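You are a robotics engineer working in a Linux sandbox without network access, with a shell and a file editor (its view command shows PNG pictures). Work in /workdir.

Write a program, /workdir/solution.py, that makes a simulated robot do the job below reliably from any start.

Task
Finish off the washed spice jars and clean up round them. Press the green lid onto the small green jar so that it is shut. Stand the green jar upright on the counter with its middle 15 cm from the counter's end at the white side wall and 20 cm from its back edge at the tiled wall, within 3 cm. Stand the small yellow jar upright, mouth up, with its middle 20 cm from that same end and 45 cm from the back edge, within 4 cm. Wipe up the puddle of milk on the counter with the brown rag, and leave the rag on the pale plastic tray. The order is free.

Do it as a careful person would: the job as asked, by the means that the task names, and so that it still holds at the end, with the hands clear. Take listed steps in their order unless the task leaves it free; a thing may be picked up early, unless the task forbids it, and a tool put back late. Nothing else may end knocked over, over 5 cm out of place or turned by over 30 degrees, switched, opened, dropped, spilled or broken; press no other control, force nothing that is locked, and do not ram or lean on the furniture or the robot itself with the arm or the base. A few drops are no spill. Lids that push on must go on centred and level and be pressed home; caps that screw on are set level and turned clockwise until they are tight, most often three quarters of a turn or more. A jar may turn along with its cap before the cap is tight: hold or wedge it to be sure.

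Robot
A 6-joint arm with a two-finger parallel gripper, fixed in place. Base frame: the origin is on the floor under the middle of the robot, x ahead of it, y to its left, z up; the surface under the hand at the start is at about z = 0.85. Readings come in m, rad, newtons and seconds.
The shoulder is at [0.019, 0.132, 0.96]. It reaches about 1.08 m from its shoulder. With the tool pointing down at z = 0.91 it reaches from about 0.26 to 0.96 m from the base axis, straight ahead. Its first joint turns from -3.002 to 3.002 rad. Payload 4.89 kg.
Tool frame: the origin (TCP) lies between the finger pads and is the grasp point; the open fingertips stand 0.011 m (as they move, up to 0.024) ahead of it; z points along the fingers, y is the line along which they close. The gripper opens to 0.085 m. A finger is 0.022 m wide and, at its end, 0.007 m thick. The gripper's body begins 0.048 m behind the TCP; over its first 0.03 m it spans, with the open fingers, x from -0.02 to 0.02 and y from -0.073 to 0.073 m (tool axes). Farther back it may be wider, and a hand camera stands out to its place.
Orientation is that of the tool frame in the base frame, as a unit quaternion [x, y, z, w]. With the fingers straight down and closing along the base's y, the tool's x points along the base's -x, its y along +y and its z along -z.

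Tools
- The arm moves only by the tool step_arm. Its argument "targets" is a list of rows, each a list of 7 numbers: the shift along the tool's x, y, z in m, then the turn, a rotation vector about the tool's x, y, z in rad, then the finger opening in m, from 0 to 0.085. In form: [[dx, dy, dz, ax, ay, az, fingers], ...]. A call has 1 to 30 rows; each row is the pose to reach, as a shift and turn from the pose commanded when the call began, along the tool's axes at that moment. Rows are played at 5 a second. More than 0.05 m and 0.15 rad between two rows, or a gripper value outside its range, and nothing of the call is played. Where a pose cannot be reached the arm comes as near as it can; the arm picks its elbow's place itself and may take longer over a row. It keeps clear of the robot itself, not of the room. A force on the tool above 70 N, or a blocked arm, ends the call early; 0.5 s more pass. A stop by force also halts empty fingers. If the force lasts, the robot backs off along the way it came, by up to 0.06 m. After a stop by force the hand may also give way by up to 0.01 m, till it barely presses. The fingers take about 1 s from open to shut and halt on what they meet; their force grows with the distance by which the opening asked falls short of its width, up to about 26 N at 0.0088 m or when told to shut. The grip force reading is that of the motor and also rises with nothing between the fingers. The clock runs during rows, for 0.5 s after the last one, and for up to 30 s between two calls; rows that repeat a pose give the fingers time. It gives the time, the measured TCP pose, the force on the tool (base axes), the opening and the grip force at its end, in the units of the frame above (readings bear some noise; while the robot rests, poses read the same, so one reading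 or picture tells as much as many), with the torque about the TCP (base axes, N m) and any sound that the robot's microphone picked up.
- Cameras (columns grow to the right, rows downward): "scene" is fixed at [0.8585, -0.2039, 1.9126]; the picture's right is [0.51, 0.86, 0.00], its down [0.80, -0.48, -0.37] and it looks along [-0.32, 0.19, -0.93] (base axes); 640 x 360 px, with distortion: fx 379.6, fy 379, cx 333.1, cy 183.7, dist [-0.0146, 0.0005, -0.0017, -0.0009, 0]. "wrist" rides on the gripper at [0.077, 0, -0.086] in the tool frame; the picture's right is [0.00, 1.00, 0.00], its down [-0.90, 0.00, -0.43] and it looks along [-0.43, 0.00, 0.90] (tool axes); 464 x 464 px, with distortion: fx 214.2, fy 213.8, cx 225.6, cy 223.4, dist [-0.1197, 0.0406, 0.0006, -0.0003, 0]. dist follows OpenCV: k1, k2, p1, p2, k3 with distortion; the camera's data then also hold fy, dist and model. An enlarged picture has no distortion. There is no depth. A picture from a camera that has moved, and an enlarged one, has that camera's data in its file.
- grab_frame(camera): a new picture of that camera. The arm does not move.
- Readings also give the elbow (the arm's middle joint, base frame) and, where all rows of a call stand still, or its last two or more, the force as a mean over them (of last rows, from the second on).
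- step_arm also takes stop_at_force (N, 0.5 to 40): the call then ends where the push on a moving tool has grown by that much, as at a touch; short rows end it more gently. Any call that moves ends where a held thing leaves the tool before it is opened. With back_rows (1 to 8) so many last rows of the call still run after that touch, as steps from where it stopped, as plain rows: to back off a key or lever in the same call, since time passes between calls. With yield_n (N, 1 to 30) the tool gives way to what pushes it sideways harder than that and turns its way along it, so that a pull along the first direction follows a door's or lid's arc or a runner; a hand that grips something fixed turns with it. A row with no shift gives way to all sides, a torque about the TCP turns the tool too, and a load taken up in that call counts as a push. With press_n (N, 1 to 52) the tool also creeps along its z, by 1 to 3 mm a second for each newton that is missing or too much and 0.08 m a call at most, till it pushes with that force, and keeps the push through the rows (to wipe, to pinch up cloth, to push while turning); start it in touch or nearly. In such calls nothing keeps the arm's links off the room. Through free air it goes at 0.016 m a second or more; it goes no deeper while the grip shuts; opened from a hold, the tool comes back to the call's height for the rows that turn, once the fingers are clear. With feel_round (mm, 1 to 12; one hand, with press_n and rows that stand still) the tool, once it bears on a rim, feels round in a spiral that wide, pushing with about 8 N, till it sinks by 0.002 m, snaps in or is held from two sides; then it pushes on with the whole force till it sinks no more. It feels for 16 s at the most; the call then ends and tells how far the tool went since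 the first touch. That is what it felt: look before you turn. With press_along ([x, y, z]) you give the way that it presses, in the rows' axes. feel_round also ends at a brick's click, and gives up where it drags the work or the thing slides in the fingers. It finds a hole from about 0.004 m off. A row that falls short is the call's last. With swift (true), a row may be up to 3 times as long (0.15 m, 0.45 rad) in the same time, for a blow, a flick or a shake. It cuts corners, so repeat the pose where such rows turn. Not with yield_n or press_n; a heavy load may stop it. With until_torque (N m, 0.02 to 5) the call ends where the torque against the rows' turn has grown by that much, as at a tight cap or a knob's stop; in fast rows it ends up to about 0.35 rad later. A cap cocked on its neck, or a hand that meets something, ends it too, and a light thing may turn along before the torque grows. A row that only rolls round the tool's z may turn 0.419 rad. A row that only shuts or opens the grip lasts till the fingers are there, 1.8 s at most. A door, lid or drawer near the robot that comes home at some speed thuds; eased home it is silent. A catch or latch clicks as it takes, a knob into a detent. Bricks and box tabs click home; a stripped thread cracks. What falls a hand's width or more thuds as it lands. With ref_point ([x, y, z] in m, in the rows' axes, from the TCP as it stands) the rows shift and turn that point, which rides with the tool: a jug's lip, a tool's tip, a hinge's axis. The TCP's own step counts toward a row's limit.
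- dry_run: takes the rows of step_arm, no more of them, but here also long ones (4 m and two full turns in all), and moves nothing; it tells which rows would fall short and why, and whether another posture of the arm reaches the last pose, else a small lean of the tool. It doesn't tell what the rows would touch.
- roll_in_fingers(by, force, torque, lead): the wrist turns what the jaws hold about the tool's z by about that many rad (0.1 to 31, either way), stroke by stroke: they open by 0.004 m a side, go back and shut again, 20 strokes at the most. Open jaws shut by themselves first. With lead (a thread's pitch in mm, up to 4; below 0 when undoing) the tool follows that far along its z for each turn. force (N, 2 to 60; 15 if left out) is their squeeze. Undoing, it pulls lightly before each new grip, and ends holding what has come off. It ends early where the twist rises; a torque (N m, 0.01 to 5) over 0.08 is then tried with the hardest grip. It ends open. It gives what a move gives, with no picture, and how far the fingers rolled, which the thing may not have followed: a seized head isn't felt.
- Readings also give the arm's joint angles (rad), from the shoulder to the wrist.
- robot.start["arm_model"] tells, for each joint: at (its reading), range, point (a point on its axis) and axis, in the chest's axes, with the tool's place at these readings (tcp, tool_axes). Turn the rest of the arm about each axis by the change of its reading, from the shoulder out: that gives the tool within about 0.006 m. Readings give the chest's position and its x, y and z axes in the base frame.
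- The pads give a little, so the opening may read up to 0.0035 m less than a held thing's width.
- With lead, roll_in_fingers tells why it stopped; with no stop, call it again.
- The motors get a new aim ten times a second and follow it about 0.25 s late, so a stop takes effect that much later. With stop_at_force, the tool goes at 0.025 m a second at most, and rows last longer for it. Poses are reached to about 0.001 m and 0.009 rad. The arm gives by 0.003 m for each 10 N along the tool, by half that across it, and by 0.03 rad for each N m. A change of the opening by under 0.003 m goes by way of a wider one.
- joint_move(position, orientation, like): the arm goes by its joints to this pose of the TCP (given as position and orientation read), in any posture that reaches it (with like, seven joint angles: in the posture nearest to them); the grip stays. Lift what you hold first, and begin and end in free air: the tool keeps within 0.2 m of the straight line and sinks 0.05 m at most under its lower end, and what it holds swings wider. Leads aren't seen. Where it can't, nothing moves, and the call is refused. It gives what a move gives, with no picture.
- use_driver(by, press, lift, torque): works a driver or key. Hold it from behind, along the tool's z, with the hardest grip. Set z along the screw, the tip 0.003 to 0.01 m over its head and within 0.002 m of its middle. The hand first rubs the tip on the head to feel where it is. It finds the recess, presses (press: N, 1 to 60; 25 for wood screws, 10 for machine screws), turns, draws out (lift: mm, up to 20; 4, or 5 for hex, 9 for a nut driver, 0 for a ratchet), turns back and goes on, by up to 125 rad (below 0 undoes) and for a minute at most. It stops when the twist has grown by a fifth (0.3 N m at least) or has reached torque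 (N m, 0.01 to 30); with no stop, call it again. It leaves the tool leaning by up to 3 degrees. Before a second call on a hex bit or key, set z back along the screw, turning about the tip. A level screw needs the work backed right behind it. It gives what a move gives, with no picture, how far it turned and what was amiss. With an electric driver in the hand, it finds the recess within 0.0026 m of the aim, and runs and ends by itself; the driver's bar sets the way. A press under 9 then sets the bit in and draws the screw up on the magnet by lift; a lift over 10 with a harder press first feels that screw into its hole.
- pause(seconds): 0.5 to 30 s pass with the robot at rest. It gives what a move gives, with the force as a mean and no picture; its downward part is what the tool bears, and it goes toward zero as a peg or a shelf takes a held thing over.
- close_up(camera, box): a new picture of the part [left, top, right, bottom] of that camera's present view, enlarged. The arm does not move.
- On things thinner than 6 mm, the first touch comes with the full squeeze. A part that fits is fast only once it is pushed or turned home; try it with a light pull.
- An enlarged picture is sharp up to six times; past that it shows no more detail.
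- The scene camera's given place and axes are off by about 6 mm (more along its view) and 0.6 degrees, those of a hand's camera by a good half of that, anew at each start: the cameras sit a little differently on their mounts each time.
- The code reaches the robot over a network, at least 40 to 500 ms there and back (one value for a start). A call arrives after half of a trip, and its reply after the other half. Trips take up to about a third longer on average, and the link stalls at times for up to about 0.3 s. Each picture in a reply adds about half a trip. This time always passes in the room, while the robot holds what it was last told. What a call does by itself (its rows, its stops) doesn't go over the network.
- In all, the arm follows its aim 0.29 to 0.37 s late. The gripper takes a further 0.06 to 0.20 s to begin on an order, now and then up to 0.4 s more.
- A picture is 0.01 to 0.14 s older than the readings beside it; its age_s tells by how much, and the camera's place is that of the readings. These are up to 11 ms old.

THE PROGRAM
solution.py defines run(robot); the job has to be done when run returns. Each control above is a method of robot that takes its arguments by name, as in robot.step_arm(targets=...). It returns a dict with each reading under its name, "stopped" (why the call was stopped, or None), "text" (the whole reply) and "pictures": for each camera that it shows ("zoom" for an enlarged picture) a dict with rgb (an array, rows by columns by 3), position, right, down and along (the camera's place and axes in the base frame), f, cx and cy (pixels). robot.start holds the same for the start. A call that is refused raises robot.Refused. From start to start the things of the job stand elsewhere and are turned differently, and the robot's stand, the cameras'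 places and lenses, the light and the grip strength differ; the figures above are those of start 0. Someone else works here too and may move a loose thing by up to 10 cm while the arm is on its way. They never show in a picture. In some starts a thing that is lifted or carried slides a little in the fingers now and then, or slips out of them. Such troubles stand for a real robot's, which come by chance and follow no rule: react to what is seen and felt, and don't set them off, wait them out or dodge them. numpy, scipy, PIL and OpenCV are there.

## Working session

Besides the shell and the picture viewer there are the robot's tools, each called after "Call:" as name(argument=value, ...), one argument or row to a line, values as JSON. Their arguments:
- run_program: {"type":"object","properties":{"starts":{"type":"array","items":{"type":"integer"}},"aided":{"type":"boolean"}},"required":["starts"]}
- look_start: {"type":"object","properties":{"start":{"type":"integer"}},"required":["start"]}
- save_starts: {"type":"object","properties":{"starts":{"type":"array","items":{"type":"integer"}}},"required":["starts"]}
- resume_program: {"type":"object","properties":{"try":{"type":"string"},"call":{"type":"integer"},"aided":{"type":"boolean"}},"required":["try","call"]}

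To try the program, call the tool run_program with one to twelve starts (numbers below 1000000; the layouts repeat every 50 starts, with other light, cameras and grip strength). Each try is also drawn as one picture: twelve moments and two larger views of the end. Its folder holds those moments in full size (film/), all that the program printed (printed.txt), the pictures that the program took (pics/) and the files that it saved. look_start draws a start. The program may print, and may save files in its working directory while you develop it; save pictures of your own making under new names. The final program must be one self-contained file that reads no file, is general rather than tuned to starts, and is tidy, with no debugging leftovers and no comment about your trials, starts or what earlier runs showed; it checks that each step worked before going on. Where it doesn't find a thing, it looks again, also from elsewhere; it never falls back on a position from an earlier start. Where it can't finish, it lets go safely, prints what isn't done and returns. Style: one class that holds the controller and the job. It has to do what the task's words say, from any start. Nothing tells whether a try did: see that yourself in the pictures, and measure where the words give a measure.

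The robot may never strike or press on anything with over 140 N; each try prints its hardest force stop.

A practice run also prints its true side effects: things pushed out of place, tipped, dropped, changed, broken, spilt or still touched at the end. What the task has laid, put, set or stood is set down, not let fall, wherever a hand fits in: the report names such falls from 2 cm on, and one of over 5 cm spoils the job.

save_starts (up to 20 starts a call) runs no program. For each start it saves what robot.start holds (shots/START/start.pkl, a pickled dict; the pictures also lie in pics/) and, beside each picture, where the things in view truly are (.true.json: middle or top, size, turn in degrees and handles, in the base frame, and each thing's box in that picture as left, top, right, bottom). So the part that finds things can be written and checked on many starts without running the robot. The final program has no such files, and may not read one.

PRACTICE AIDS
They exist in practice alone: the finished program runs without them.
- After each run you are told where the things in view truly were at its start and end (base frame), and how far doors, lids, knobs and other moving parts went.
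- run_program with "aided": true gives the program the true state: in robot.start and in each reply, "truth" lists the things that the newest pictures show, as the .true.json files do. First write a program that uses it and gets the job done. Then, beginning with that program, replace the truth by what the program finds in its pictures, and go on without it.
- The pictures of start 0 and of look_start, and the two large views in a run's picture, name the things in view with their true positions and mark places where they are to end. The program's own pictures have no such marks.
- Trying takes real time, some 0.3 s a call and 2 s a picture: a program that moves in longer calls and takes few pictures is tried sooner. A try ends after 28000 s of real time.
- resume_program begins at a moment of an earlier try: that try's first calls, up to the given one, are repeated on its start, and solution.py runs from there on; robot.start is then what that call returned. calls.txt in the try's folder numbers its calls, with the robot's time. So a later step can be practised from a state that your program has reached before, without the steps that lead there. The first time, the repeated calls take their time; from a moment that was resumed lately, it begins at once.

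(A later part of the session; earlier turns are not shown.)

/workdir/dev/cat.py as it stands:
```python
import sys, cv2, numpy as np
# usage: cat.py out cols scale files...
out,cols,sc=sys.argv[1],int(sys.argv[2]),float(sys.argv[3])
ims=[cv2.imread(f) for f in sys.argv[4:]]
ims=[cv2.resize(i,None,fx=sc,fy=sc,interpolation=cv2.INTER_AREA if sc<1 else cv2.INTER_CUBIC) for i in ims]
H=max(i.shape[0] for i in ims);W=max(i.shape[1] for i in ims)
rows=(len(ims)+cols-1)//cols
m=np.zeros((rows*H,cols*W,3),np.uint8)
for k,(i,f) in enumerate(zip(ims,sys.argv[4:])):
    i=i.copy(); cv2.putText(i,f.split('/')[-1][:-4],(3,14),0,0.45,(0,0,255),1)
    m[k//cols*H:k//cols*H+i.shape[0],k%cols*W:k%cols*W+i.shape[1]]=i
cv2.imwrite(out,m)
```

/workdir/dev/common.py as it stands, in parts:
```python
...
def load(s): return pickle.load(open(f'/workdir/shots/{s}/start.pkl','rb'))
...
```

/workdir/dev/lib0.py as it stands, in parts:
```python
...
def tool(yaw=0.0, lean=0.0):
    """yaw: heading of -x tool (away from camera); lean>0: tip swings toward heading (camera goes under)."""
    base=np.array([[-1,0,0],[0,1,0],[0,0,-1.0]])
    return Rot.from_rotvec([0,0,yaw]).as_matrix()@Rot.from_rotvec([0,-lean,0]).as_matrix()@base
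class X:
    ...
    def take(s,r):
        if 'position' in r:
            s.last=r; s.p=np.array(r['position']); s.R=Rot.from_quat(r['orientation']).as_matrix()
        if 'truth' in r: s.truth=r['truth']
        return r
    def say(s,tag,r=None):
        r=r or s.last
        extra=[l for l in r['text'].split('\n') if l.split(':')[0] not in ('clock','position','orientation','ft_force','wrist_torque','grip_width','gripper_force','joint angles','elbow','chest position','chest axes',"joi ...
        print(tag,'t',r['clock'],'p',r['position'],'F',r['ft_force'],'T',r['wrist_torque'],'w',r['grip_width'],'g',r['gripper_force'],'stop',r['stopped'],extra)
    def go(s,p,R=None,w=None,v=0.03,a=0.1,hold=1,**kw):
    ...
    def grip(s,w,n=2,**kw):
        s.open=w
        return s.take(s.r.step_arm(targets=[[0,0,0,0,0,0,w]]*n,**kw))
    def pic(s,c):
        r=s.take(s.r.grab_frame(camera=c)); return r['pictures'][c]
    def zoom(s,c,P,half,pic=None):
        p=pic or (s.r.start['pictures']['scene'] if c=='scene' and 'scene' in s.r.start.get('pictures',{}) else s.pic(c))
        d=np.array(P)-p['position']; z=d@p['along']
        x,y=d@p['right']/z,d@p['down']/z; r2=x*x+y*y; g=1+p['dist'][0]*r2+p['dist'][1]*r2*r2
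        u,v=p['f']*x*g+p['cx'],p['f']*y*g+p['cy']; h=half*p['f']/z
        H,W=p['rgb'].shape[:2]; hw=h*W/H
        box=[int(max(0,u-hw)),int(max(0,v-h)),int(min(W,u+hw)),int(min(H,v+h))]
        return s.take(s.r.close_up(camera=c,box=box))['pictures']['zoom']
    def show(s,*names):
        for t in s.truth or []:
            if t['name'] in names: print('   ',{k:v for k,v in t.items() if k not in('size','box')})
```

Call:
resume_program(
  try="008_start5",
  call=41,
  aided=true,
)

```text
start 5: the program ran to its end; ended at 136 s after 27 calls; force stops 0; side effects: rag was laid on the spill, not wiped over it; picture: runs/009_start5/film.png
truly, at the start (base frame, m): spice jar middle [0.53, 0.184, 0.882], turned 150.0 degrees; left counter corner top [0.8, 0.24, 0.85], turned -90.0 degrees; spice jar middle [0.821, -0.183, 0.879], turned -106.0 degrees; rag middle [0.679, -0.423, 0.856]; plastic tray top [0.765, -0.102, 0.853], turned -93.0 degrees; jar lid middle [0.508, -0.02, 0.865], turned -90.0 degrees; plastic tray middle [0.765, -0.102, 0.86], turned -93.0 degrees
truly, at the end (base frame, m): spice jar middle [0.53, 0.184, 0.882], turned 151.0 degrees; left counter corner top [0.8, 0.24, 0.85], turned -90.0 degrees; spice jar middle [0.821, -0.183, 0.879], turned -106.0 degrees; rag middle [0.679, -0.424, 0.856]; plastic tray top [0.765, -0.102, 0.853], turned -93.0 degrees; plastic tray middle [0.765, -0.102, 0.86], turned -93.0 degrees; jar lid middle [0.804, 0.006, 0.867], turned -90.0 degrees; jar lid middle [0.53, 0.184, 0.924], turned -89.0 degrees
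truly, parts that move: socket switch turns from -8 (shut) to 8 (open) degrees: 8 at the start, 8 to 8 on the way, 8 at the end; counter lamp switch turns from -8 (shut) to 8 (open) degrees: 8 at the start, 8 to 8 on the way, 8 at the end; room light switch turns from -8 (shut) to 8 (open) degrees: 8 at the start, 8 to 8 on the way, 8 at the end
touch t 82.4 p [0.5052, -0.3838, 0.874] F [-0.1, 0.0, 0.0] T [-0.02, -0.01, 0.0] w 0.0001 g 19.4 stop stopped in row 11: the force on the tool changed by as much as was asked; the commanded pose now lies on the row's line, as far along as the tool got ["stopped in row 11: the force on the tool changed by as much as was asked; the commanded pose now lies on the row's line, as far along as the tool got"]
wipe1 t 86.7 p [0.5048, -0.5534, 0.8739] F [0.2, 4.0, 6.3] T [0.06, -0.01, 0.06] w 0.0001 g 20.0 stop None []
    {'name': 'rag', 'centre': [0.679, -0.424, 0.856], 'corners': [[0.745, -0.394, 0.851], [0.669, -0.36, 0.869], [0.619, -0.442, 0.857], [0.695, -0.483, 0.855]], 'top_z': 0.871}
touch t 102.4 p [0.5046, -0.5541, 0.8739] F [0.2, -0.3, 0.6] T [0.0, 0.02, -0.01] w 0.0001 g 19.5 stop stopped in row 12: the force on the tool changed by as much as was asked; the commanded pose now lies on the row's line, as far along as the tool got ["stopped in row 12: the force on the tool changed by as much as was asked; the commanded pose now lies on the row's line, as far along as the tool got"]
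wipe2 t 106.7 p [0.5044, -0.3851, 0.8738] F [-0.7, -4.3, 7.3] T [-0.1, 0.0, -0.02] w 0.0001 g 19.8 stop None []
    {'name': 'rag', 'centre': [0.679, -0.424, 0.856], 'corners': [[0.745, -0.394, 0.851], [0.669, -0.36, 0.869], [0.619, -0.442, 0.857], [0.695, -0.483, 0.855]], 'top_z': 0.871}
touch t 120.4 p [0.5035, -0.3836, 0.8737] F [0.0, 0.0, 0.7] T [0.01, 0.03, 0.0] w 0.0001 g 19.3 stop stopped in row 11: the force on the tool changed by as much as was asked; the commanded pose now lies on the row's line, as far along as the tool got ["stopped in row 11: the force on the tool changed by as much as was asked; the commanded pose now lies on the row's line, as far along as the tool got"]
wipe3 t 128.9 p [0.5037, -0.5536, 0.8738] F [0.6, 2.4, 4.5] T [0.08, -0.05, 0.05] w 0.0001 g 19.0 stop None []
    {'name': 'rag', 'centre': [0.679, -0.424, 0.856], 'corners': [[0.745, -0.394, 0.851], [0.669, -0.36, 0.869], [0.619, -0.442, 0.857], [0.695, -0.483, 0.855]], 'top_z': 0.871}
```

View /workdir/runs/009_start5/film.png

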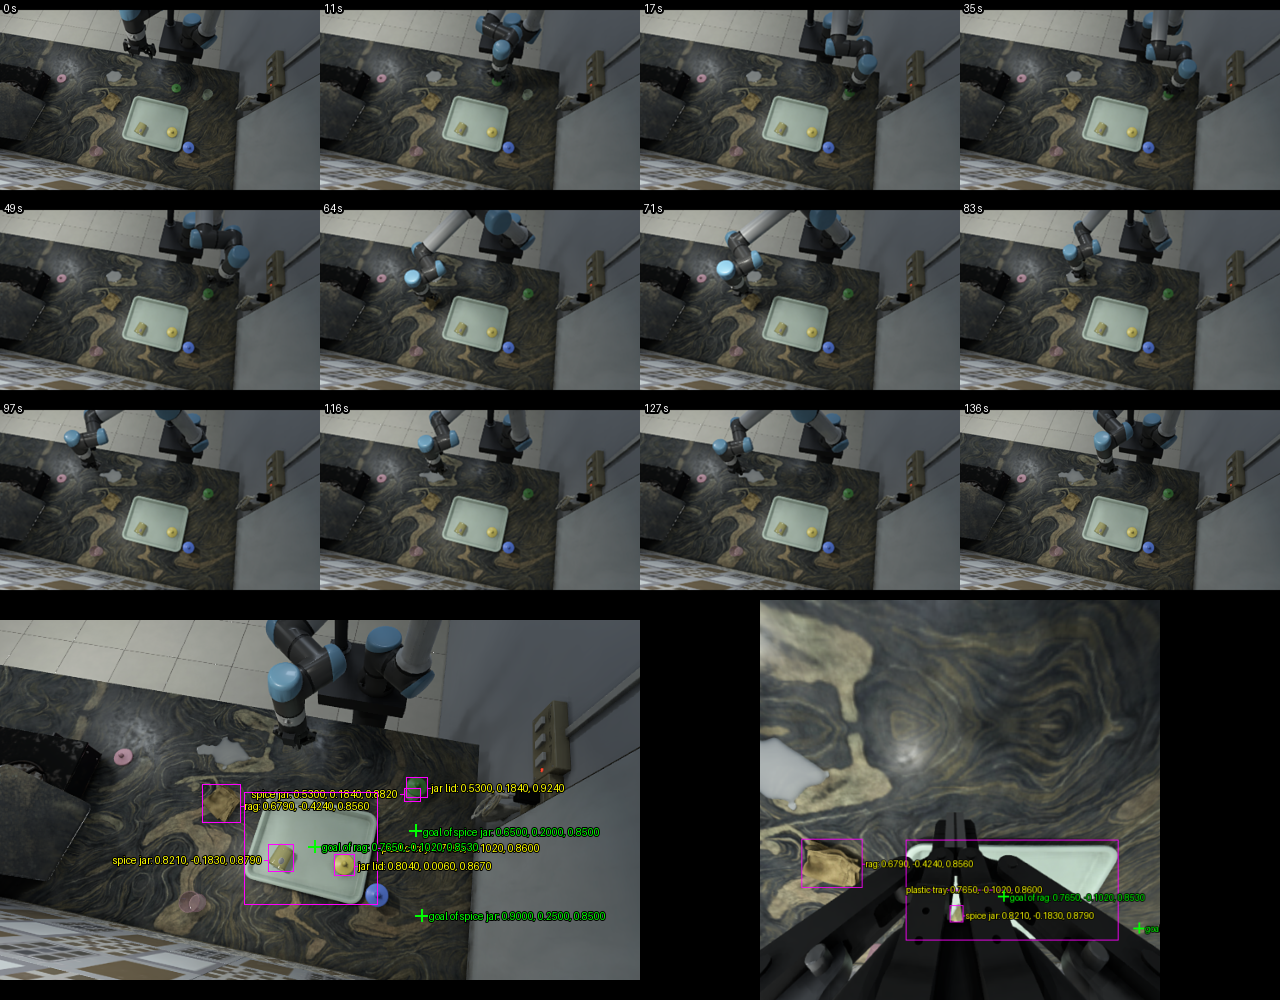

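```bash
cd /workdir; cat runs/009_start5/calls.txt | head -50 | tr '\n' ';'; echo; cat runs/008_start5/calls.txt | tr '\n' ';'; ls runs/009_start5/pics | head; ls runs/009_start5/film
```

```text
1 3.3 s step_arm;2 5.6 s step_arm;3 7.7 s step_arm;4 8.1 s grab_frame;5 8.8 s close_up;6 11.4 s step_arm;7 11.6 s grab_frame;8 12.2 s close_up;9 16.1 s step_arm;10 16.6 s grab_frame;11 16.9 s close_up;12 19.8 s step_arm;13 20.2 s grab_frame;14 20.9 s close_up;15 30.0 s step_arm;16 30.2 s grab_frame;17 30.9 s close_up;18 34.2 s step_arm;19 34.7 s grab_frame;20 35.4 s close_up;21 37.9 s step_arm;22 38.4 s grab_frame;23 39.1 s close_up;24 43.2 s pause;25 45.2 s step_arm;26 47.3 s step_arm;27 49.5 s step_arm;28 49.7 s grab_frame;29 50.3 s close_up;30 56.4 s step_arm;31 56.6 s grab_frame;32 57.2 s close_up;33 57.9 s close_up;34 60.4 s step_arm;35 64.1 s step_arm;36 67.6 s step_arm;37 68.0 s grab_frame;38 68.7 s close_up;39 71.2 s step_arm;40 71.7 s grab_frame;41 72.3 s close_up;42 74.0 s pause;43 74.5 s grab_frame;44 77.3 s step_arm;45 79.3 s step_arm;46 82.4 s step_arm;47 86.7 s step_arm;48 87.0 s grab_frame;49 89.0 s step_arm;50 92.7 s step_arm;
1 3.3 s step_arm;2 5.6 s step_arm;3 7.7 s step_arm;4 8.1 s grab_frame;5 8.8 s close_up;6 11.4 s step_arm;7 11.9 s grab_frame;8 12.5 s close_up;9 16.4 s step_arm;10 16.9 s grab_frame;11 17.5 s close_up;12 20.5 s step_arm;13 20.9 s grab_frame;14 21.6 s close_up;15 32.0 s step_arm;16 32.4 s grab_frame;17 33.1 s close_up;18 36.5 s step_arm;19 36.9 s grab_frame;20 37.6 s close_up;21 40.6 s step_arm;22 41.0 s grab_frame;23 41.7 s close_up;24 45.8 s pause;25 48.1 s step_arm;26 50.2 s step_arm;27 52.4 s step_arm;28 52.9 s grab_frame;29 53.5 s close_up;30 59.5 s step_arm;31 60.0 s grab_frame;32 60.6 s close_up;33 61.2 s close_up;34 63.8 s step_arm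;35 67.0 s step_arm;36 71.7 s step_arm;37 72.2 s grab_frame;38 72.9 s close_up;39 75.8 s step_arm;40 76.2 s grab_frame;41 76.9 s close_up;052_zoom.json
052_zoom.png
054_scene.json
054_scene.png
060_wrist.json
060_wrist.png
064_zoom.json
064_zoom.png
071_wrist.json
071_wrist.png
00_0s.png
01_11s.png
02_17s.png
03_35s.png
04_49s.png
05_64s.png
06_71s.png
07_83s.png
08_97s.png
09_116s.png
10_127s.png
11_136s.png
```

```bash
cd /workdir; cat > dev/e3.py <<'E'
def run(robot):
    x=X(robot)
    rag=np.array([0.679,-0.423,0.85])
    pud=np.array([0.505,-0.469,0.85])
    x.zoom('scene',pud,0.11)
    x.go(rag+[0,0,0.15],tool(0,0),w=0.07,hold=2)
    x.go(rag+[0,0,0.045],hold=2)
    x.go(rag+[0,0,0.01],v=0.003,stop_at_force=4); x.say('touch rag')
    x.grip(0.0,n=8,press_n=6); x.say('pinch')
    x.go(x.p+[0,0,0.1],v=0.015); x.say('lift')
    def look():
        x.go([0.5,-0.2,1.0]); x.zoom('scene',pud,0.11); x.show('rag')
    for k,(sg,v) in enumerate([(1,0.012),(-1,0.012),(1,0.006),(-1,0.006)]):
        x.go(pud+[0,0.085*sg,0.09],tool(0,0))
        x.go(pud+[0,0.085*sg,0.05],hold=2)
        x.go(pud+[0,0.085*sg,0.02],v=0.003,stop_at_force=3); x.say('touch')
        x.go(x.p+[0,-0.17*sg,0],v=v,press_n=6); x.say('wipe')
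        x.pic('wrist')
        x.go(x.p+[0,0,0.06]); look()
    x.go([0.72,-0.1,0.96],hold=2)
    x.go([0.72,-0.1,0.92],hold=2)
    x.go([0.72,-0.1,0.87],v=0.003,stop_at_force=2); x.say('tray')
    x.go(x.p+[0,0,0.01],w=0.05); x.grip(0.07)
    x.go(x.p+[0,0,0.12]); x.pic('wrist'); x.show('rag')
E
cat dev/lib0.py dev/e3.py > solution.py
```

```text
(no output)
```

Call:
run_program(
  starts=[5],
  aided=true,
)

```text
start 5: the program ran to its end; ended at 116 s after 47 calls; force stops 0; side effects: none; picture: runs/010_start5/film.png
truly, at the start (base frame, m): spice jar middle [0.53, 0.184, 0.882], turned 150.0 degrees; left counter corner top [0.8, 0.24, 0.85], turned -90.0 degrees; spice jar middle [0.821, -0.183, 0.879], turned -106.0 degrees; rag middle [0.679, -0.423, 0.856]; plastic tray top [0.765, -0.102, 0.853], turned -93.0 degrees; jar lid middle [0.508, -0.02, 0.865], turned -90.0 degrees; plastic tray middle [0.765, -0.102, 0.86], turned -93.0 degrees
truly, at the end (base frame, m): spice jar middle [0.53, 0.184, 0.882], turned 150.0 degrees; left counter corner top [0.8, 0.24, 0.85], turned -90.0 degrees; spice jar middle [0.821, -0.183, 0.879], turned -106.0 degrees; rag middle [0.718, -0.102, 0.866]; plastic tray top [0.765, -0.102, 0.853], turned -93.0 degrees; plastic tray middle [0.765, -0.102, 0.86], turned -93.0 degrees; jar lid middle [0.804, 0.005, 0.867], turned -90.0 degrees; jar lid middle [0.508, -0.02, 0.865], turned -90.0 degrees; jar lid middle [0.88, 0.111, 0.924], turned -90.0 degrees; spice jar middle [0.88, 0.111, 0.882], turned -90.0 degrees; spice jar middle [0.998, -0.4, 0.882], turned -90.0 degrees
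s much as was asked; the commanded pose now lies on the row's line, as far along as the tool got ["stopped in row 9: the force on the tool changed by as much as was asked; the commanded pose now lies on the row's line, as far along as the tool got"]
wipe t 48.1 p [0.5061, -0.3853, 0.8801] F [0.0, -1.9, 5.1] T [-0.09, 0.0, 0.02] w 0.0069 g 21.6 stop None []
    {'name': 'rag', 'centre': [0.499, -0.2, 0.977], 'corners': [[0.558, -0.182, 0.969], [0.444, -0.194, 0.98], [0.449, -0.224, 0.983], [0.543, -0.209, 0.988]], 'top_z': 1.002}
touch t 61.5 p [0.505, -0.384, 0.8813] F [0.4, 0.3, 1.6] T [-0.01, 0.02, -0.01] w 0.0069 g 21.5 stop stopped in row 9: the force on the tool changed by as much as was asked; the commanded pose now lies on the row's line, as far along as the tool got ["stopped in row 9: the force on the tool changed by as much as was asked; the commanded pose now lies on the row's line, as far along as the tool got"]
wipe t 69.9 p [0.5051, -0.5549, 0.88] F [0.2, 1.2, 4.1] T [0.07, -0.03, 0.02] w 0.0069 g 21.3 stop None []
    {'name': 'rag', 'centre': [0.497, -0.2, 0.978], 'corners': [[0.556, -0.182, 0.97], [0.443, -0.193, 0.981], [0.447, -0.223, 0.984], [0.541, -0.21, 0.989]], 'top_z': 1.003}
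touch t 85.1 p [0.5052, -0.5543, 0.8816] F [0.1, 0.0, 1.6] T [0.02, 0.02, -0.01] w 0.0069 g 20.9 stop stopped in row 10: the force on the tool changed by as much as was asked; the commanded pose now lies on the row's line, as far along as the tool got ["stopped in row 10: the force on the tool changed by as much as was asked; the commanded pose now lies on the row's line, as far along as the tool got"]
wipe t 93.5 p [0.5053, -0.3836, 0.8803] F [-0.3, -1.7, 4.9] T [-0.04, 0.01, -0.01] w 0.0069 g 22.0 stop None []
    {'name': 'rag', 'centre': [0.498, -0.201, 0.977], 'corners': [[0.557, -0.183, 0.969], [0.444, -0.194, 0.98], [0.449, -0.224, 0.982], [0.542, -0.21, 0.988]], 'top_z': 1.002}
tray t 108.5 p [0.7194, -0.1004, 0.8845] F [-0.4, 0.1, 1.0] T [0.01, 0.01, -0.01] w 0.0069 g 20.7 stop stopped in row 14: the force on the tool changed by as much as was asked; the commanded pose now lies on the row's line, as far along as the tool got ["stopped in row 14: the force on the tool changed by as much as was asked; the commanded pose now lies on the row's line, as far along as the tool got"]
    {'name': 'rag', 'centre': [0.718, -0.102, 0.866], 'corners': [[0.775, -0.084, 0.854], [0.668, -0.089, 0.864], [0.666, -0.124, 0.872], [0.737, -0.137, 0.86]], 'top_z': 0.888}
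```

```bash
cd /workdir; r=runs/010_start5; cut -c1-130 $r/printed.txt | head -8; python3 dev/cat.py view/a.png 5 0.6 $r/pics/*zoom.png $(ls $r/pics/*wrist.png | tail -5)
```

```text
touch rag t 9.6 p [0.6787, -0.4228, 0.8717] F [0.3, 0.1, 1.0] T [-0.05, 0.03, 0.0] w 0.0705 g 0.1 stop stopped in row 11: the forc
pinch t 13.8 p [0.6794, -0.4235, 0.8793] F [-0.5, -0.5, 5.3] T [-0.03, -0.01, -0.02] w 0.0074 g 22.1 stop None ['mean force: [-0.4
lift t 16.5 p [0.6792, -0.4233, 0.9764] F [-0.4, 0.2, 0.1] T [-0.01, 0.01, 0.01] w 0.0069 g 21.2 stop None []
touch t 23.9 p [0.506, -0.3857, 0.8816] F [0.2, 0.1, 0.7] T [0.01, 0.03, -0.01] w 0.0069 g 21.1 stop stopped in row 9: the force o
wipe t 28.2 p [0.506, -0.5551, 0.8795] F [0.2, 2.5, 7.2] T [0.11, 0.03, -0.01] w 0.0069 g 20.9 stop None []
    {'name': 'rag', 'centre': [0.5, -0.2, 0.978], 'corners': [[0.56, -0.181, 0.971], [0.446, -0.193, 0.982], [0.45, -0.223, 0.985]
touch t 43.8 p [0.5047, -0.5545, 0.8819] F [-0.4, 0.7, 1.7] T [0.03, 0.0, 0.0] w 0.0069 g 21.0 stop stopped in row 9: the force on
wipe t 48.1 p [0.5061, -0.3853, 0.8801] F [0.0, -1.9, 5.1] T [-0.09, 0.0, 0.02] w 0.0069 g 21.6 stop None []
```

View /workdir/view/a.png

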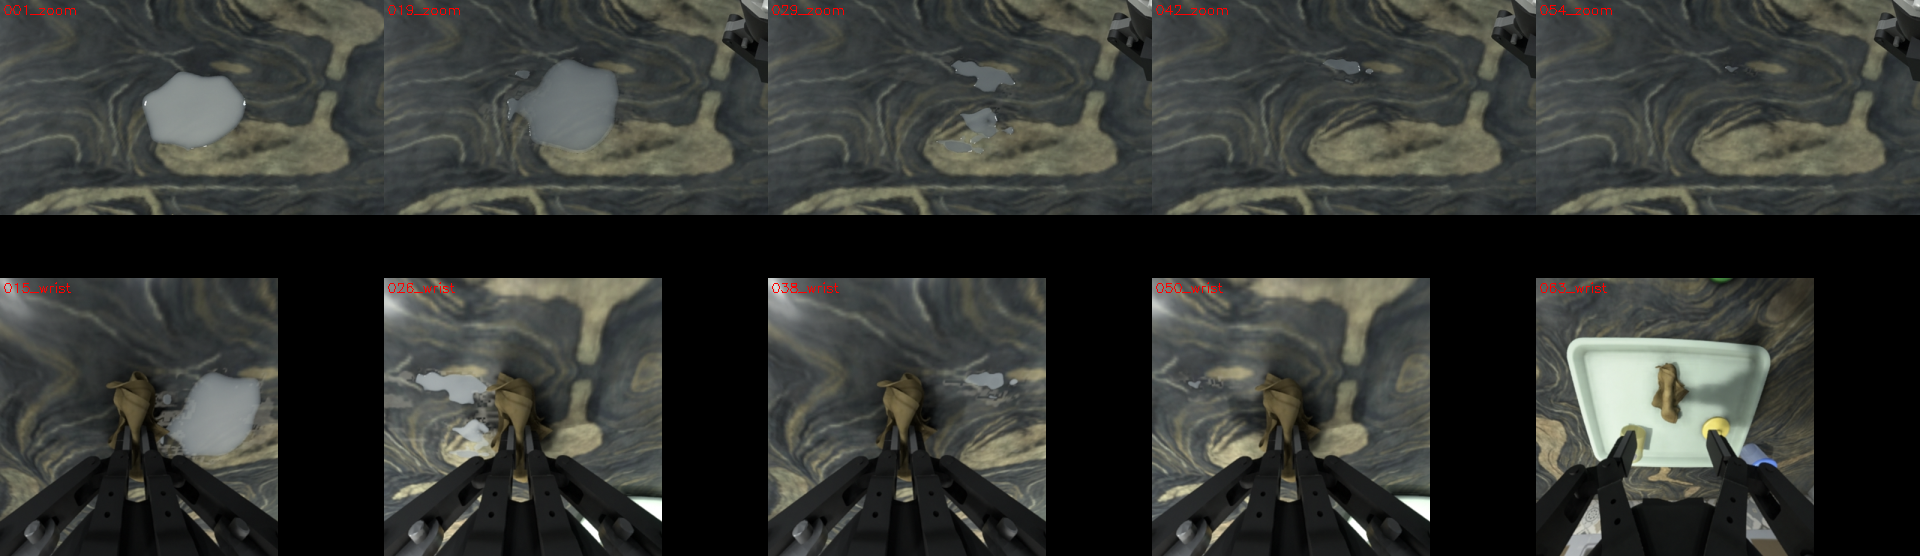

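```bash
cd /workdir; cat > dev/collect.py <<'E'
import pickle
def run(robot):
    x=X(robot); log=[]
    def keep(tag,r,c):
        log.append((tag,r['pictures'][c],r.get('truth'),x.p.copy(),x.R.copy(),x.last['grip_width']))
    def shot(tag,c='wrist'):
        r=robot.grab_frame(camera=c); keep(tag,r,c); x.take(r); return r['pictures'][c]
    T=robot.start['truth']
    cor=[t for t in T if t['name']=='left counter corner'][0]
    a=np.radians(cor['yaw']+90); u=np.array([np.cos(a),np.sin(a),0]); v=np.array([-np.sin(a),np.cos(a),0])
    C=np.array(cor['top'])+0.3*u+0.16*v
    def at(b,s,z): return C-b*u-s*v+[0,0,z]
    x.go([0.45,-0.12,1.22],tool(0,0),v=0.045,a=0.14,hold=2); shot('A')
    x.go(at(0.42,0.42,0.36),tool(a+0.5,0.3),v=0.045,a=0.14,hold=2); shot('B')
    x.go(at(0.58,0.33,0.28),tool(a+1.4,0.0),v=0.045,a=0.14,hold=2); shot('D')
    x.go(at(0.55,0.60,0.32),tool(a,0.0),v=0.045,a=0.14,hold=0)
    x.go(at(0.50,0.72,0.32),tool(a-1.2,0.0),v=0.045,a=0.14,hold=2); shot('C')
    x.go([0.25,-0.35,1.2],tool(-0.8,0),v=0.045,a=0.14); shot('S','scene')
    T=[t for e in log for t in e[2]]+T
    jars=[t for t in robot.start['truth'] if t['name']=='spice jar']
    g=np.array(jars[0]['centre']); y=np.array([t for t in T if t['name']=='spice jar' and t['tilt']>5][0]['centre'])
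    rag=np.array([t for t in T if t['name']=='rag'][0]['centre'])
    lid=y-0.313*u+0.1635*v; lid[2]=0.865
    pud=at(0.595,0.869,0)
    for tag,P,half in (('pud',pud,0.13),('rag',rag,0.10),('yel',y,0.07),('lid',lid,0.06),('jar',g,0.06)):
        q=P.copy(); q[2]=1.0
        side=(C-q)@v
        if side<0.17: q-=(0.17-side)*v
        d=q[:2]-[0.06,0]; n=np.linalg.norm(d)
        if n>0.8: q[:2]-=d*(n-0.8)/n
        if tag=='pud': q+=0.07*u; q[2]=1.03
        x.go(q,tool(a,0),v=0.045,a=0.14,hold=2); p=shot(tag)
        z=x.zoom('wrist',P,half,pic=p); log.append((tag+'_zoom',z,x.truth,x.p.copy(),x.R.copy(),0.085))
    x.go([0.45,-0.12,1.15],v=0.045)
    pickle.dump(dict(log=log,C=C,a=a,start=robot.start['pictures']),open('log.pkl','wb'))
E
cat dev/lib0.py dev/collect.py > solution.py
```

```text
(no output)
```

Call:
run_program(
  starts=[0,1,3,7,10,14,17,20,22,26,29,45],
  aided=true,
)

```text
start 0: the program ran to its end; ended at 32 s after 27 calls; force stops 0; side effects: none; picture: runs/011_start0/film.png
truly, at the start (base frame, m): spice jar middle [0.442, -0.113, 0.882], turned -43.0 degrees; left counter corner top [0.8, 0.24, 0.85], turned -90.0 degrees; spice jar middle [0.705, -0.183, 0.879], turned -106.0 degrees; rag middle [0.679, -0.423, 0.856]; plastic tray top [0.649, -0.102, 0.853], turned -93.0 degrees; socket switch middle [0.52, 0.421, 1.166], turned to 8.0 degrees (shut -8.0, open 8.0); counter lamp switch middle [0.47, 0.421, 1.166], turned to 8.0 degrees (shut -8.0, open 8.0); phone charger middle [0.613, 0.386, 1.152], turned 89.0 degrees; mains plug middle [0.598, 0.4, 1.103], turned 78.0 degrees; charging cable middle [0.597, 0.356, 1.017]; spare cord middle [0.586, 0.375, 1.009]; duster middle [0.592, 0.416, 0.965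]; jar lid middle [0.764, 0.111, 0.924], turned -90.0 degrees; spice jar middle [0.764, 0.111, 0.882], turned -90.0 degrees; jar lid middle [0.392, -0.02, 0.865], turned -90.0 degrees
truly, at the end (base frame, m): spice jar middle [0.442, -0.113, 0.882], turned -43.0 degrees; left counter corner top [0.8, 0.24, 0.85], turned -90.0 degrees; spice jar middle [0.705, -0.183, 0.879], turned -106.0 degrees; rag middle [0.679, -0.423, 0.856]; plastic tray top [0.649, -0.102, 0.853], turned -93.0 degrees; jar lid middle [0.392, -0.02, 0.865], turned -90.0 degrees; plastic tray middle [0.649, -0.102, 0.86], turned -93.0 degrees; jar lid middle [0.688, 0.006, 0.867], turned -90.0 degrees
truly, parts that move: socket switch turns from -8 (shut) to 8 (open) degrees: 8 at the start, 8 to 8 on the way, 8 at the end; counter lamp switch turns from -8 (shut) to 8 (open) degrees: 8 at the start, 8 to 8 on the way, 8 at the end

start 1: the program ran to its end; ended at 39 s after 27 calls; force stops 0; side effects: none; picture: runs/011_start1/film.png
truly, at the start (base frame, m): spice jar middle [0.528, 0.146, 0.882], turned -28.0 degrees; left counter corner top [0.85, 0.24, 0.85], turned -90.0 degrees; spice jar middle [0.849, -0.184, 0.879], turned -106.0 degrees; rag middle [0.729, -0.423, 0.856]; plastic tray top [0.793, -0.102, 0.853], turned -93.0 degrees; jar lid middle [0.536, -0.02, 0.865], turned -90.0 degrees; plastic tray middle [0.793, -0.102, 0.86], turned -93.0 degrees; jar lid middle [0.832, 0.005, 0.867], turned -90.0 degrees
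truly, at the end (base frame, m): spice jar middle [0.528, 0.146, 0.882], turned -28.0 degrees; left counter corner top [0.85, 0.24, 0.85], turned -90.0 degrees; spice jar middle [0.849, -0.184, 0.879], turned -106.0 degrees; rag middle [0.729, -0.423, 0.856]; plastic tray top [0.793, -0.102, 0.853], turned -93.0 degrees; jar lid middle [0.536, -0.02, 0.865], turned -90.0 degrees
truly, parts that move: socket switch turns from -8 (shut) to 8 (open) degrees: 8 at the start, 8 to 8 on the way, 8 at the end; counter lamp switch turns from -8 (shut) to 8 (open) degrees: 8 at the start, 8 to 8 on the way, 8 at the end; room light switch turns from -8 (shut) to 8 (open) degrees: 8 at the start, 8 to 8 on the way, 8 at the end

start 3: the program ran to its end; ended at 32 s after 27 calls; force stops 0; side effects: none; picture: runs/011_start3/film.png
truly, at the start (base frame, m): spice jar middle [0.339, 0.243, 0.882], turned -65.0 degrees; left counter corner top [0.75, 0.24, 0.85], turned -90.0 degrees; spice jar middle [0.594, -0.184, 0.879], turned -106.0 degrees; rag middle [0.629, -0.423, 0.856]; plastic tray top [0.538, -0.102, 0.853], turned -93.0 degrees; plastic tray middle [0.538, -0.102, 0.86], turned -93.0 degrees; jar lid middle [0.577, 0.005, 0.867], turned -90.0 degrees; jar lid middle [0.653, 0.111, 0.924], turned -90.0 degrees; spice jar middle [0.653, 0.111, 0.882], turned -90.0 degrees; jar lid middle [0.281, -0.02, 0.865], turned -90.0 degrees
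truly, at the end (base frame, m): spice jar middle [0.339, 0.243, 0.882], turned -65.0 degrees; left counter corner top [0.75, 0.24, 0.85], turned -90.0 degrees; spice jar middle [0.594, -0.184, 0.879], turned -106.0 degrees; rag middle [0.629, -0.423, 0.856]; plastic tray top [0.538, -0.102, 0.853], turned -93.0 degrees; plastic tray middle [0.538, -0.102, 0.86], turned -93.0 degrees; jar lid middle [0.577, 0.005, 0.867], turned -90.0 degrees; jar lid middle [0.281, -0.02, 0.865], turned -90.0 degrees; jar lid middle [0.653, 0.111, 0.924], turned -90.0 degrees; spice jar middle [0.653, 0.111, 0.882], turned -90.0 degrees
truly, parts that move: socket switch turns from -8 (shut) to 8 (open) degrees: 8 at the start, 8 to 8 on the way, 8 at the end; counter lamp switch turns from -8 (shut) to 8 (open) degrees: 8 at the start, 8 to 8 on the way, 8 at the end; room light switch turns from -8 (shut) to 8 (open) degrees: 8 at the start, 8 to 8 on the way, 8 at the end

start 7: the program ran to its end; ended at 42 s after 27 calls; force stops 0; side effects: none; picture: runs/011_start7/film.png
truly, at the start (base frame, m): spice jar middle [0.735, 0.164, 0.882], turned 148.0 degrees; left counter corner top [0.8, 0.24, 0.85], turned -90.0 degrees; spice jar middle [0.896, -0.184, 0.879], turned -106.0 degrees; rag middle [0.679, -0.423, 0.856]; plastic tray top [0.84, -0.102, 0.853], turned -93.0 degrees
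truly, at the end (base frame, m): spice jar middle [0.735, 0.164, 0.882], turned 148.0 degrees; left counter corner top [0.8, 0.24, 0.85], turned -90.0 degrees; spice jar middle [0.896, -0.184, 0.879], turned -106.0 degrees; rag middle [0.679, -0.423, 0.856]; plastic tray top [0.84, -0.102, 0.853], turned -93.0 degrees; jar lid middle [0.583, -0.02, 0.865], turned -90.0 degrees
truly, parts that move: socket switch turns from -8 (shut) to 8 (open) degrees: 8 at the start, 8 to 8 on the way, 8 at the end; counter lamp switch turns from -8 (shut) to 8 (open) degrees: 8 at the start, 8 to 8 on the way, 8 at the end; room light switch turns from -8 (shut) to 8 (open) degrees: 8 at the start, 8 to 8 on the way, 8 at the end

start 10: the program ran to its end; ended at 35 s after 27 calls; force stops 0; side effects: none; picture: runs/011_start10/film.png
truly, at the start (base frame, m): spice jar middle [0.463, 0.06, 0.882], turned 72.0 degrees; left counter corner top [0.75, 0.19, 0.85], turned -90.0 degrees; spice jar middle [0.713, -0.273, 0.879], turned -106.0 degrees; rag middle [0.629, -0.473, 0.856]; plastic tray top [0.657, -0.192, 0.853], turned -93.0 degrees; charging cable middle [0.547, 0.306, 1.017]; jar lid middle [0.772, 0.02, 0.924], turned -90.0 degrees; spare cord middle [0.536, 0.325, 1.009]; jar lid middle [0.696, -0.084, 0.867], turned -90.0 degrees; spice jar middle [0.772, 0.02, 0.882], turned -90.0 degrees; jar lid middle [0.4, -0.111, 0.865], turned -90.0 degrees; cable connector middle [0.547, 0.314, 0.911], turned -78.0 degrees; duster middle [0.542, 0.366, 0.965]; plastic tray middle [0.657, -0.192, 0.86], turned -93.0 degrees
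truly, at the end (base frame, m): spice jar middle [0.463, 0.06, 0.882], turned 72.0 degrees; left counter corner top [0.75, 0.19, 0.85], turned -90.0 degrees; spice jar middle [0.713, -0.273, 0.879], turned -106.0 degrees; rag middle [0.629, -0.473, 0.856]; plastic tray top [0.657, -0.192, 0.853], turned -93.0 degrees; jar lid middle [0.4, -0.111, 0.865], turned -90.0 degrees; plastic tray middle [0.657, -0.192, 0.86], turned -93.0 degrees; jar lid middle [0.696, -0.084, 0.867], turned -90.0 degrees; jar lid middle [0.772, 0.02, 0.924], turned -90.0 degrees; spice jar middle [0.772, 0.02, 0.882], turned -90.0 degrees

start 14: the program ran to its end; ended at 33 s after 27 calls; force stops 0; side effects: none; picture: runs/011_start14/film.png
truly, at the start (base frame, m): spice jar middle [0.73, 0.126, 0.882], turned -41.0 degrees; left counter corner top [0.8, 0.19, 0.85], turned -90.0 degrees; spice jar middle [0.889, -0.233, 0.879], turned -106.0 degrees; rag middle [0.679, -0.473, 0.856]; plastic tray top [0.833, -0.152, 0.853], turned -93.0 degrees
truly, at the end (base frame, m): spice jar middle [0.73, 0.126, 0.882], turned -41.0 degrees; left counter corner top [0.8, 0.19, 0.85], turned -90.0 degrees; spice jar middle [0.889, -0.233, 0.879], turned -106.0 degrees; rag middle [0.679, -0.473, 0.856]; plastic tray top [0.833, -0.152, 0.853], turned -93.0 degrees; jar lid middle [0.576, -0.07, 0.865], turned -90.0 degrees
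truly, parts that move: socket switch turns from -8 (shut) to 8 (open) degrees: 8 at the start, 8 to 8 on the way, 8 at the end; counter lamp switch turns from -8 (shut) to 8 (open) degrees: 8 at the start, 8 to 8 on the way, 8 at the end; room light switch turns from -8 (shut) to 8 (open) degrees: 8 at the start, 8 to 8 on the way, 8 at the end

start 17: the program ran to its end; ended at 35 s after 27 calls; force stops 0; side effects: none; picture: runs/011_start17/film.png
truly, at the start (base frame, m): spice jar middle [0.665, 0.299, 0.882], turned -60.0 degrees; left counter corner top [0.8, 0.24, 0.85], turned -90.0 degrees; spice jar middle [0.763, -0.127, 0.879], turned -106.0 degrees; rag middle [0.679, -0.423, 0.856]; plastic tray top [0.707, -0.045, 0.853], turned -93.0 degrees; plastic tray middle [0.707, -0.045, 0.86], turned -93.0 degrees; jar lid middle [0.45, 0.037, 0.865], turned -90.0 degrees; jar lid middle [0.746, 0.062, 0.867], turned -90.0 degrees
truly, at the end (base frame, m): spice jar middle [0.665, 0.299, 0.882], turned -60.0 degrees; left counter corner top [0.8, 0.24, 0.85], turned -90.0 degrees; spice jar middle [0.763, -0.127, 0.879], turned -106.0 degrees; rag middle [0.679, -0.423, 0.856]; plastic tray top [0.707, -0.045, 0.853], turned -93.0 degrees; jar lid middle [0.45, 0.037, 0.865], turned -90.0 degrees; plastic tray middle [0.707, -0.045, 0.86], turned -93.0 degrees
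truly, parts that move: socket switch turns from -8 (shut) to 8 (open) degrees: 8 at the start, 8 to 8 on the way, 8 at the end; counter lamp switch turns from -8 (shut) to 8 (open) degrees: 8 at the start, 8 to 8 on the way, 8 at the end; room light switch turns from -8 (shut) to 8 (open) degrees: 8 at the start, 8 to 8 on the way, 8 at the end

start 20: the program ran to its end; ended at 35 s after 27 calls; force stops 0; side effects: none; picture: runs/011_start20/film.png
truly, at the start (base frame, m): spice jar middle [0.896, 0.231, 0.882], turned -25.0 degrees; left counter corner top [0.85, 0.19, 0.85], turned -90.0 degrees; spice jar middle [0.94, -0.234, 0.879], turned -106.0 degrees; rag middle [0.729, -0.473, 0.856]; plastic tray top [0.884, -0.152, 0.853], turned -93.0 degrees; jar lid middle [0.627, -0.07, 0.865], turned -90.0 degrees
truly, at the end (base frame, m): spice jar middle [0.896, 0.231, 0.882], turned -25.0 degrees; left counter corner top [0.85, 0.19, 0.85], turned -90.0 degrees; spice jar middle [0.94, -0.234, 0.879], turned -106.0 degrees; rag middle [0.729, -0.473, 0.856]; plastic tray top [0.884, -0.152, 0.853], turned -93.0 degrees; jar lid middle [0.627, -0.07, 0.865], turned -90.0 degrees
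truly, parts that move: socket switch turns from -8 (shut) to 8 (open) degrees: 8 at the start, 8 to 8 on the way, 8 at the end; counter lamp switch turns from -8 (shut) to 8 (open) degrees: 8 at the start, 8 to 8 on the way, 8 at the end; room light switch turns from -8 (shut) to 8 (open) degrees: 8 at the start, 8 to 8 on the way, 8 at the end

start 22: the program ran to its end; ended at 41 s after 27 calls; force stops 0; side effects: none; picture: runs/011_start22/film.png
truly, at the start (base frame, m): spice jar middle [0.527, 0.028, 0.882], turned 179.0 degrees; left counter corner top [0.877, -0.255, 0.85], turned -135.0 degrees; spice jar middle [0.463, -0.44, 0.879], turned -151.0 degrees; rag middle [0.323, -0.638, 0.856]; plastic tray top [0.481, -0.342, 0.853], turned -138.0 degrees; plastic tray middle [0.481, -0.342, 0.86], turned -138.0 degrees
truly, at the end (base frame, m): spice jar middle [0.527, 0.028, 0.882], turned 179.0 degrees; left counter corner top [0.877, -0.255, 0.85], turned -135.0 degrees; spice jar middle [0.463, -0.44, 0.879], turned -151.0 degrees; rag middle [0.323, -0.638, 0.856]; plastic tray top [0.481, -0.342, 0.853], turned -138.0 degrees; jar lid middle [0.357, -0.103, 0.865], turned -135.0 degrees; jar lid middle [0.584, -0.294, 0.867], turned -135.0 degrees; plastic tray middle [0.481, -0.342, 0.86], turned -138.0 degrees; jar lid middle [0.713, -0.273, 0.924], turned -135.0 degrees; room light switch middle [0.736, 0.142, 1.166], turned to 8.0 degrees (shut -8.0, open 8.0); counter lamp switch middle [0.771, 0.106, 1.166], turned to 8.0 degrees (shut -8.0, open 8.0); charging cable middle [0.816, -0.029, 1.017]; socket switch middle [0.806, 0.071, 1.166], turned to 8.0 degrees (shut -8.0, open 8.0); spice jar middle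 [0.713, -0.273, 0.882], turned -135.0 degrees; spare cord middle [0.821, -0.008, 1.009]; phone charger middle [0.848, -0.019, 1.152], turned 44.0 degrees
truly, parts that move: room light switch turns from -8 (shut) to 8 (open) degrees: 8 at the start, 8 to 8 on the way, 8 at the end; counter lamp switch turns from -8 (shut) to 8 (open) degrees: 8 at the start, 8 to 8 on the way, 8 at the end; socket switch turns from -8 (shut) to 8 (open) degrees: 8 at the start, 8 to 8 on the way, 8 at the end

start 26: the program ran to its end; ended at 38 s after 27 calls; force stops 0; side effects: none; picture: runs/011_start26/film.png
truly, at the start (base frame, m): spice jar middle [0.535, 0.209, 0.882], turned 63.0 degrees; left counter corner top [0.75, 0.24, 0.85], turned -90.0 degrees; spice jar middle [0.587, -0.184, 0.879], turned -106.0 degrees; rag middle [0.629, -0.423, 0.856]; plastic tray top [0.531, -0.102, 0.853], turned -93.0 degrees; jar lid middle [0.646, 0.111, 0.924], turned -90.0 degrees; jar lid middle [0.57, 0.005, 0.867], turned -90.0 degrees; spice jar middle [0.646, 0.111, 0.882], turned -90.0 degrees; plastic tray middle [0.531, -0.102, 0.86], turned -93.0 degrees; charging cable middle [0.547, 0.356, 1.017]; phone charger middle [0.563, 0.386, 1.152], turned 89.0 degrees; spare cord middle [0.536, 0.375, 1.009]; mains plug middle [0.548, 0.399, 1.103], turned 78.0 degrees; socket switch middle [0.47, 0.42, 1.166], turned to 8.0 degrees (shut -8.0, open 8.0); jar lid middle [0.274, -0.02, 0.865], turned -90.0 degrees; counter lamp switch middle [0.42, 0.42, 1.166], turned to 8.0 degrees (shut -8.0, open 8.0)
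truly, at the end (base frame, m): spice jar middle [0.535, 0.209, 0.882], turned 63.0 degrees; left counter corner top [0.75, 0.24, 0.85], turned -90.0 degrees; spice jar middle [0.587, -0.184, 0.879], turned -106.0 degrees; rag middle [0.629, -0.423, 0.856]; plastic tray top [0.531, -0.102, 0.853], turned -93.0 degrees; plastic tray middle [0.531, -0.102, 0.86], turned -93.0 degrees; jar lid middle [0.57, 0.005, 0.867], turned -90.0 degrees; jar lid middle [0.274, -0.02, 0.865], turned -90.0 degrees; jar lid middle [0.646, 0.111, 0.924], turned -90.0 degrees; spice jar middle [0.646, 0.111, 0.882], turned -90.0 degrees
truly, parts that move: socket switch turns from -8 (shut) to 8 (open) degrees: 8 at the start, 8 to 8 on the way, 8 at the end; counter lamp switch turns from -8 (shut) to 8 (open) degrees: 8 at the start, 8 to 8 on the way, 8 at the end

start 29: the program ran to its end; ended at 34 s after 27 calls; force stops 0; side effects: none; picture: runs/011_start29/film.png
truly, at the start (base frame, m): spice jar middle [0.273, 0.097, 0.882], turned -87.0 degrees; left counter corner top [0.75, 0.24, 0.85], turned -90.0 degrees; spice jar middle [0.589, -0.184, 0.879], turned -106.0 degrees; rag middle [0.629, -0.423, 0.856]; plastic tray top [0.533, -0.102, 0.853], turned -93.0 degrees; phone charger middle [0.563, 0.386, 1.152], turned 89.0 degrees; charging cable middle [0.547, 0.356, 1.017]; mains plug middle [0.548, 0.399, 1.103], turned 78.0 degrees; spare cord middle [0.536, 0.375, 1.009]; jar lid middle [0.648, 0.111, 0.924], turned -90.0 degrees; duster middle [0.542, 0.415, 0.965]; cable connector middle [0.547, 0.364, 0.911], turned -78.0 degrees; spice jar middle [0.648, 0.111, 0.882], turned -90.0 degrees; jar lid middle [0.572, 0.005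, 0.867], turned -90.0 degrees; plastic tray middle [0.533, -0.102, 0.86], turned -93.0 degrees; jar lid middle [0.276, -0.02, 0.865], turned -90.0 degrees
truly, at the end (base frame, m): spice jar middle [0.273, 0.097, 0.882], turned -87.0 degrees; left counter corner top [0.75, 0.24, 0.85], turned -90.0 degrees; spice jar middle [0.589, -0.184, 0.879], turned -106.0 degrees; rag middle [0.629, -0.423, 0.856]; plastic tray top [0.533, -0.102, 0.853], turned -93.0 degrees; plastic tray middle [0.533, -0.102, 0.86], turned -93.0 degrees; jar lid middle [0.572, 0.005, 0.867], turned -90.0 degrees; jar lid middle [0.276, -0.02, 0.865], turned -90.0 degrees; jar lid middle [0.648, 0.111, 0.924], turned -90.0 degrees; spice jar middle [0.648, 0.111, 0.882], turned -90.0 degrees

start 45: the program ran to its end; ended at 37 s after 27 calls; force stops 0; side effects: none; picture: runs/011_start45/film.png
truly, at the start (base frame, m): spice jar middle [0.697, 0.354, 0.882], turned 164.0 degrees; left counter corner top [0.85, 0.29, 0.85], turned -90.0 degrees; spice jar middle [0.813, -0.089, 0.879], turned -106.0 degrees; rag middle [0.729, -0.373, 0.856]; plastic tray top [0.757, -0.007, 0.853], turned -93.0 degrees; jar lid middle [0.5, 0.074, 0.865], turned -90.0 degrees; plastic tray middle [0.757, -0.007, 0.86], turned -93.0 degrees; jar lid middle [0.796, 0.1, 0.867], turned -90.0 degrees
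truly, at the end (base frame, m): spice jar middle [0.697, 0.354, 0.882], turned 164.0 degrees; left counter corner top [0.85, 0.29, 0.85], turned -90.0 degrees; spice jar middle [0.813, -0.089, 0.879], turned -106.0 degrees; rag middle [0.729, -0.373, 0.856]; plastic tray top [0.757, -0.007, 0.853], turned -93.0 degrees; jar lid middle [0.5, 0.074, 0.865], turned -90.0 degrees; plastic tray middle [0.757, -0.007, 0.86], turned -93.0 degrees
truly, parts that move: socket switch turns from -8 (shut) to 8 (open) degrees: 8 at the start, 8 to 8 on the way, 8 at the end; counter lamp switch turns from -8 (shut) to 8 (open) degrees: 8 at the start, 8 to 8 on the way, 8 at the end; room light switch turns from -8 (shut) to 8 (open) degrees: 8 at the start, 8 to 8 on the way, 8 at the end
```

```bash
cd /workdir; ls runs; ls runs/*start45
```

```text
002_start1
005_start22
006_start0
007_start5
008_start5
009_start5
010_start5
011_start0
011_start1
011_start10
011_start14
011_start17
011_start20
011_start22
011_start26
011_start29
011_start3
011_start45
011_start7
calls.txt
film
film.png
log.pkl
pics
printed.txt
solution.py
```

```bash
cd /workdir; cat > dev/v2.py <<'E'
import sys; sys.path.insert(0,'/workdir/dev')
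from common import *
S=[0,1,3,7,10,14,17,20,22,26,29,45]
rows=[]
for s in [0,14,22,29,45]:
    L=pickle.load(open(f'runs/011_start{s}/log.pkl','rb'))['log']; D={e[0]:e[1] for e in L}
    rows.append(np.hstack([cv2.resize(D[k]['rgb'],(220,220),interpolation=cv2.INTER_AREA) for k in ('A','B','D','C','pud_zoom','rag_zoom','yel_zoom','lid_zoom','jar_zoom')]))
cv2.imwrite('view/a.png',np.vstack(rows)[...,::-1])
for s in S:
    L=pickle.load(open(f'runs/011_start{s}/log.pkl','rb'))['log']; D={e[0]:e[1] for e in L}
    print(s,D['A']['f'],D['A']['dist'],D['A']['rgb'].shape, D['S']['f'],D['S']['rgb'].shape, D['A']['model'], np.round(L[0][4].T@(D['A']['position']-L[0][3]),4),np.round(L[0][4].T@D['A']['along'],3))
E
python3 dev/v2.py
```

```text
0 214.2 [-0.1197  0.0406  0.0006 -0.0003  0.    ] (464, 464, 3) 379.6 (360, 640, 3) radial [ 0.0765  0.0005 -0.0859] [-0.43   0.     0.903]
1 214.2 [-0.1197  0.0406  0.0006 -0.0003  0.    ] (464, 464, 3) 284.8 (360, 640, 3) radial [ 0.0771  0.0005 -0.086 ] [-0.43  -0.     0.903]
3 214.2 [-0.1197  0.0406  0.0006 -0.0003  0.    ] (464, 464, 3) 287.3 (360, 640, 3) radial [ 0.078   0.0002 -0.0857] [-0.43  -0.002  0.903]
7 214.2 [-0.1197  0.0406  0.0006 -0.0003  0.    ] (464, 464, 3) 345.3 (360, 640, 3) radial [ 0.0775  0.     -0.0861] [-0.429  0.     0.903]
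10 214.2 [-0.1197  0.0406  0.0006 -0.0003  0.    ] (464, 464, 3) 429.6 (360, 640, 3) radial [ 0.0762 -0.0006 -0.0857] [-0.429 -0.002  0.903]
14 214.2 [-0.1197  0.0406  0.0006 -0.0003  0.    ] (464, 464, 3) 324.1 (360, 640, 3) radial [ 0.0764 -0.0001 -0.0859] [-0.429 -0.     0.903]
17 214.2 [-0.1197  0.0406  0.0006 -0.0003  0.    ] (464, 464, 3) 321.2 (360, 640, 3) radial [ 0.0767  0.0004 -0.0859] [-0.432 -0.001  0.902]
20 214.2 [-0.1197  0.0406  0.0006 -0.0003  0.    ] (464, 464, 3) 366.7 (360, 640, 3) radial [ 0.0772 -0.0005 -0.0858] [-0.432 -0.001  0.902]
22 214.2 [-0.1197  0.0406  0.0006 -0.0003  0.    ] (464, 464, 3) 341.2 (360, 640, 3) radial [ 0.0769  0.0005 -0.0855] [-0.43   0.     0.903]
26 214.2 [-0.1197  0.0406  0.0006 -0.0003  0.    ] (464, 464, 3) 488.9 (360, 640, 3) radial [ 0.0767 -0.0006 -0.0857] [-0.431 -0.     0.902]
29 214.2 [-0.1197  0.0406  0.0006 -0.0003  0.    ] (464, 464, 3) 388.4 (360, 640, 3) radial [ 0.0762  0.     -0.0861] [-0.432 -0.     0.902]
45 214.2 [-0.1197  0.0406  0.0006 -0.0003  0.    ] (464, 464, 3) 338.9 (360, 640, 3) radial [ 0.0766 -0.0005 -0.0856] [-0.429  0.001  0.903]
```

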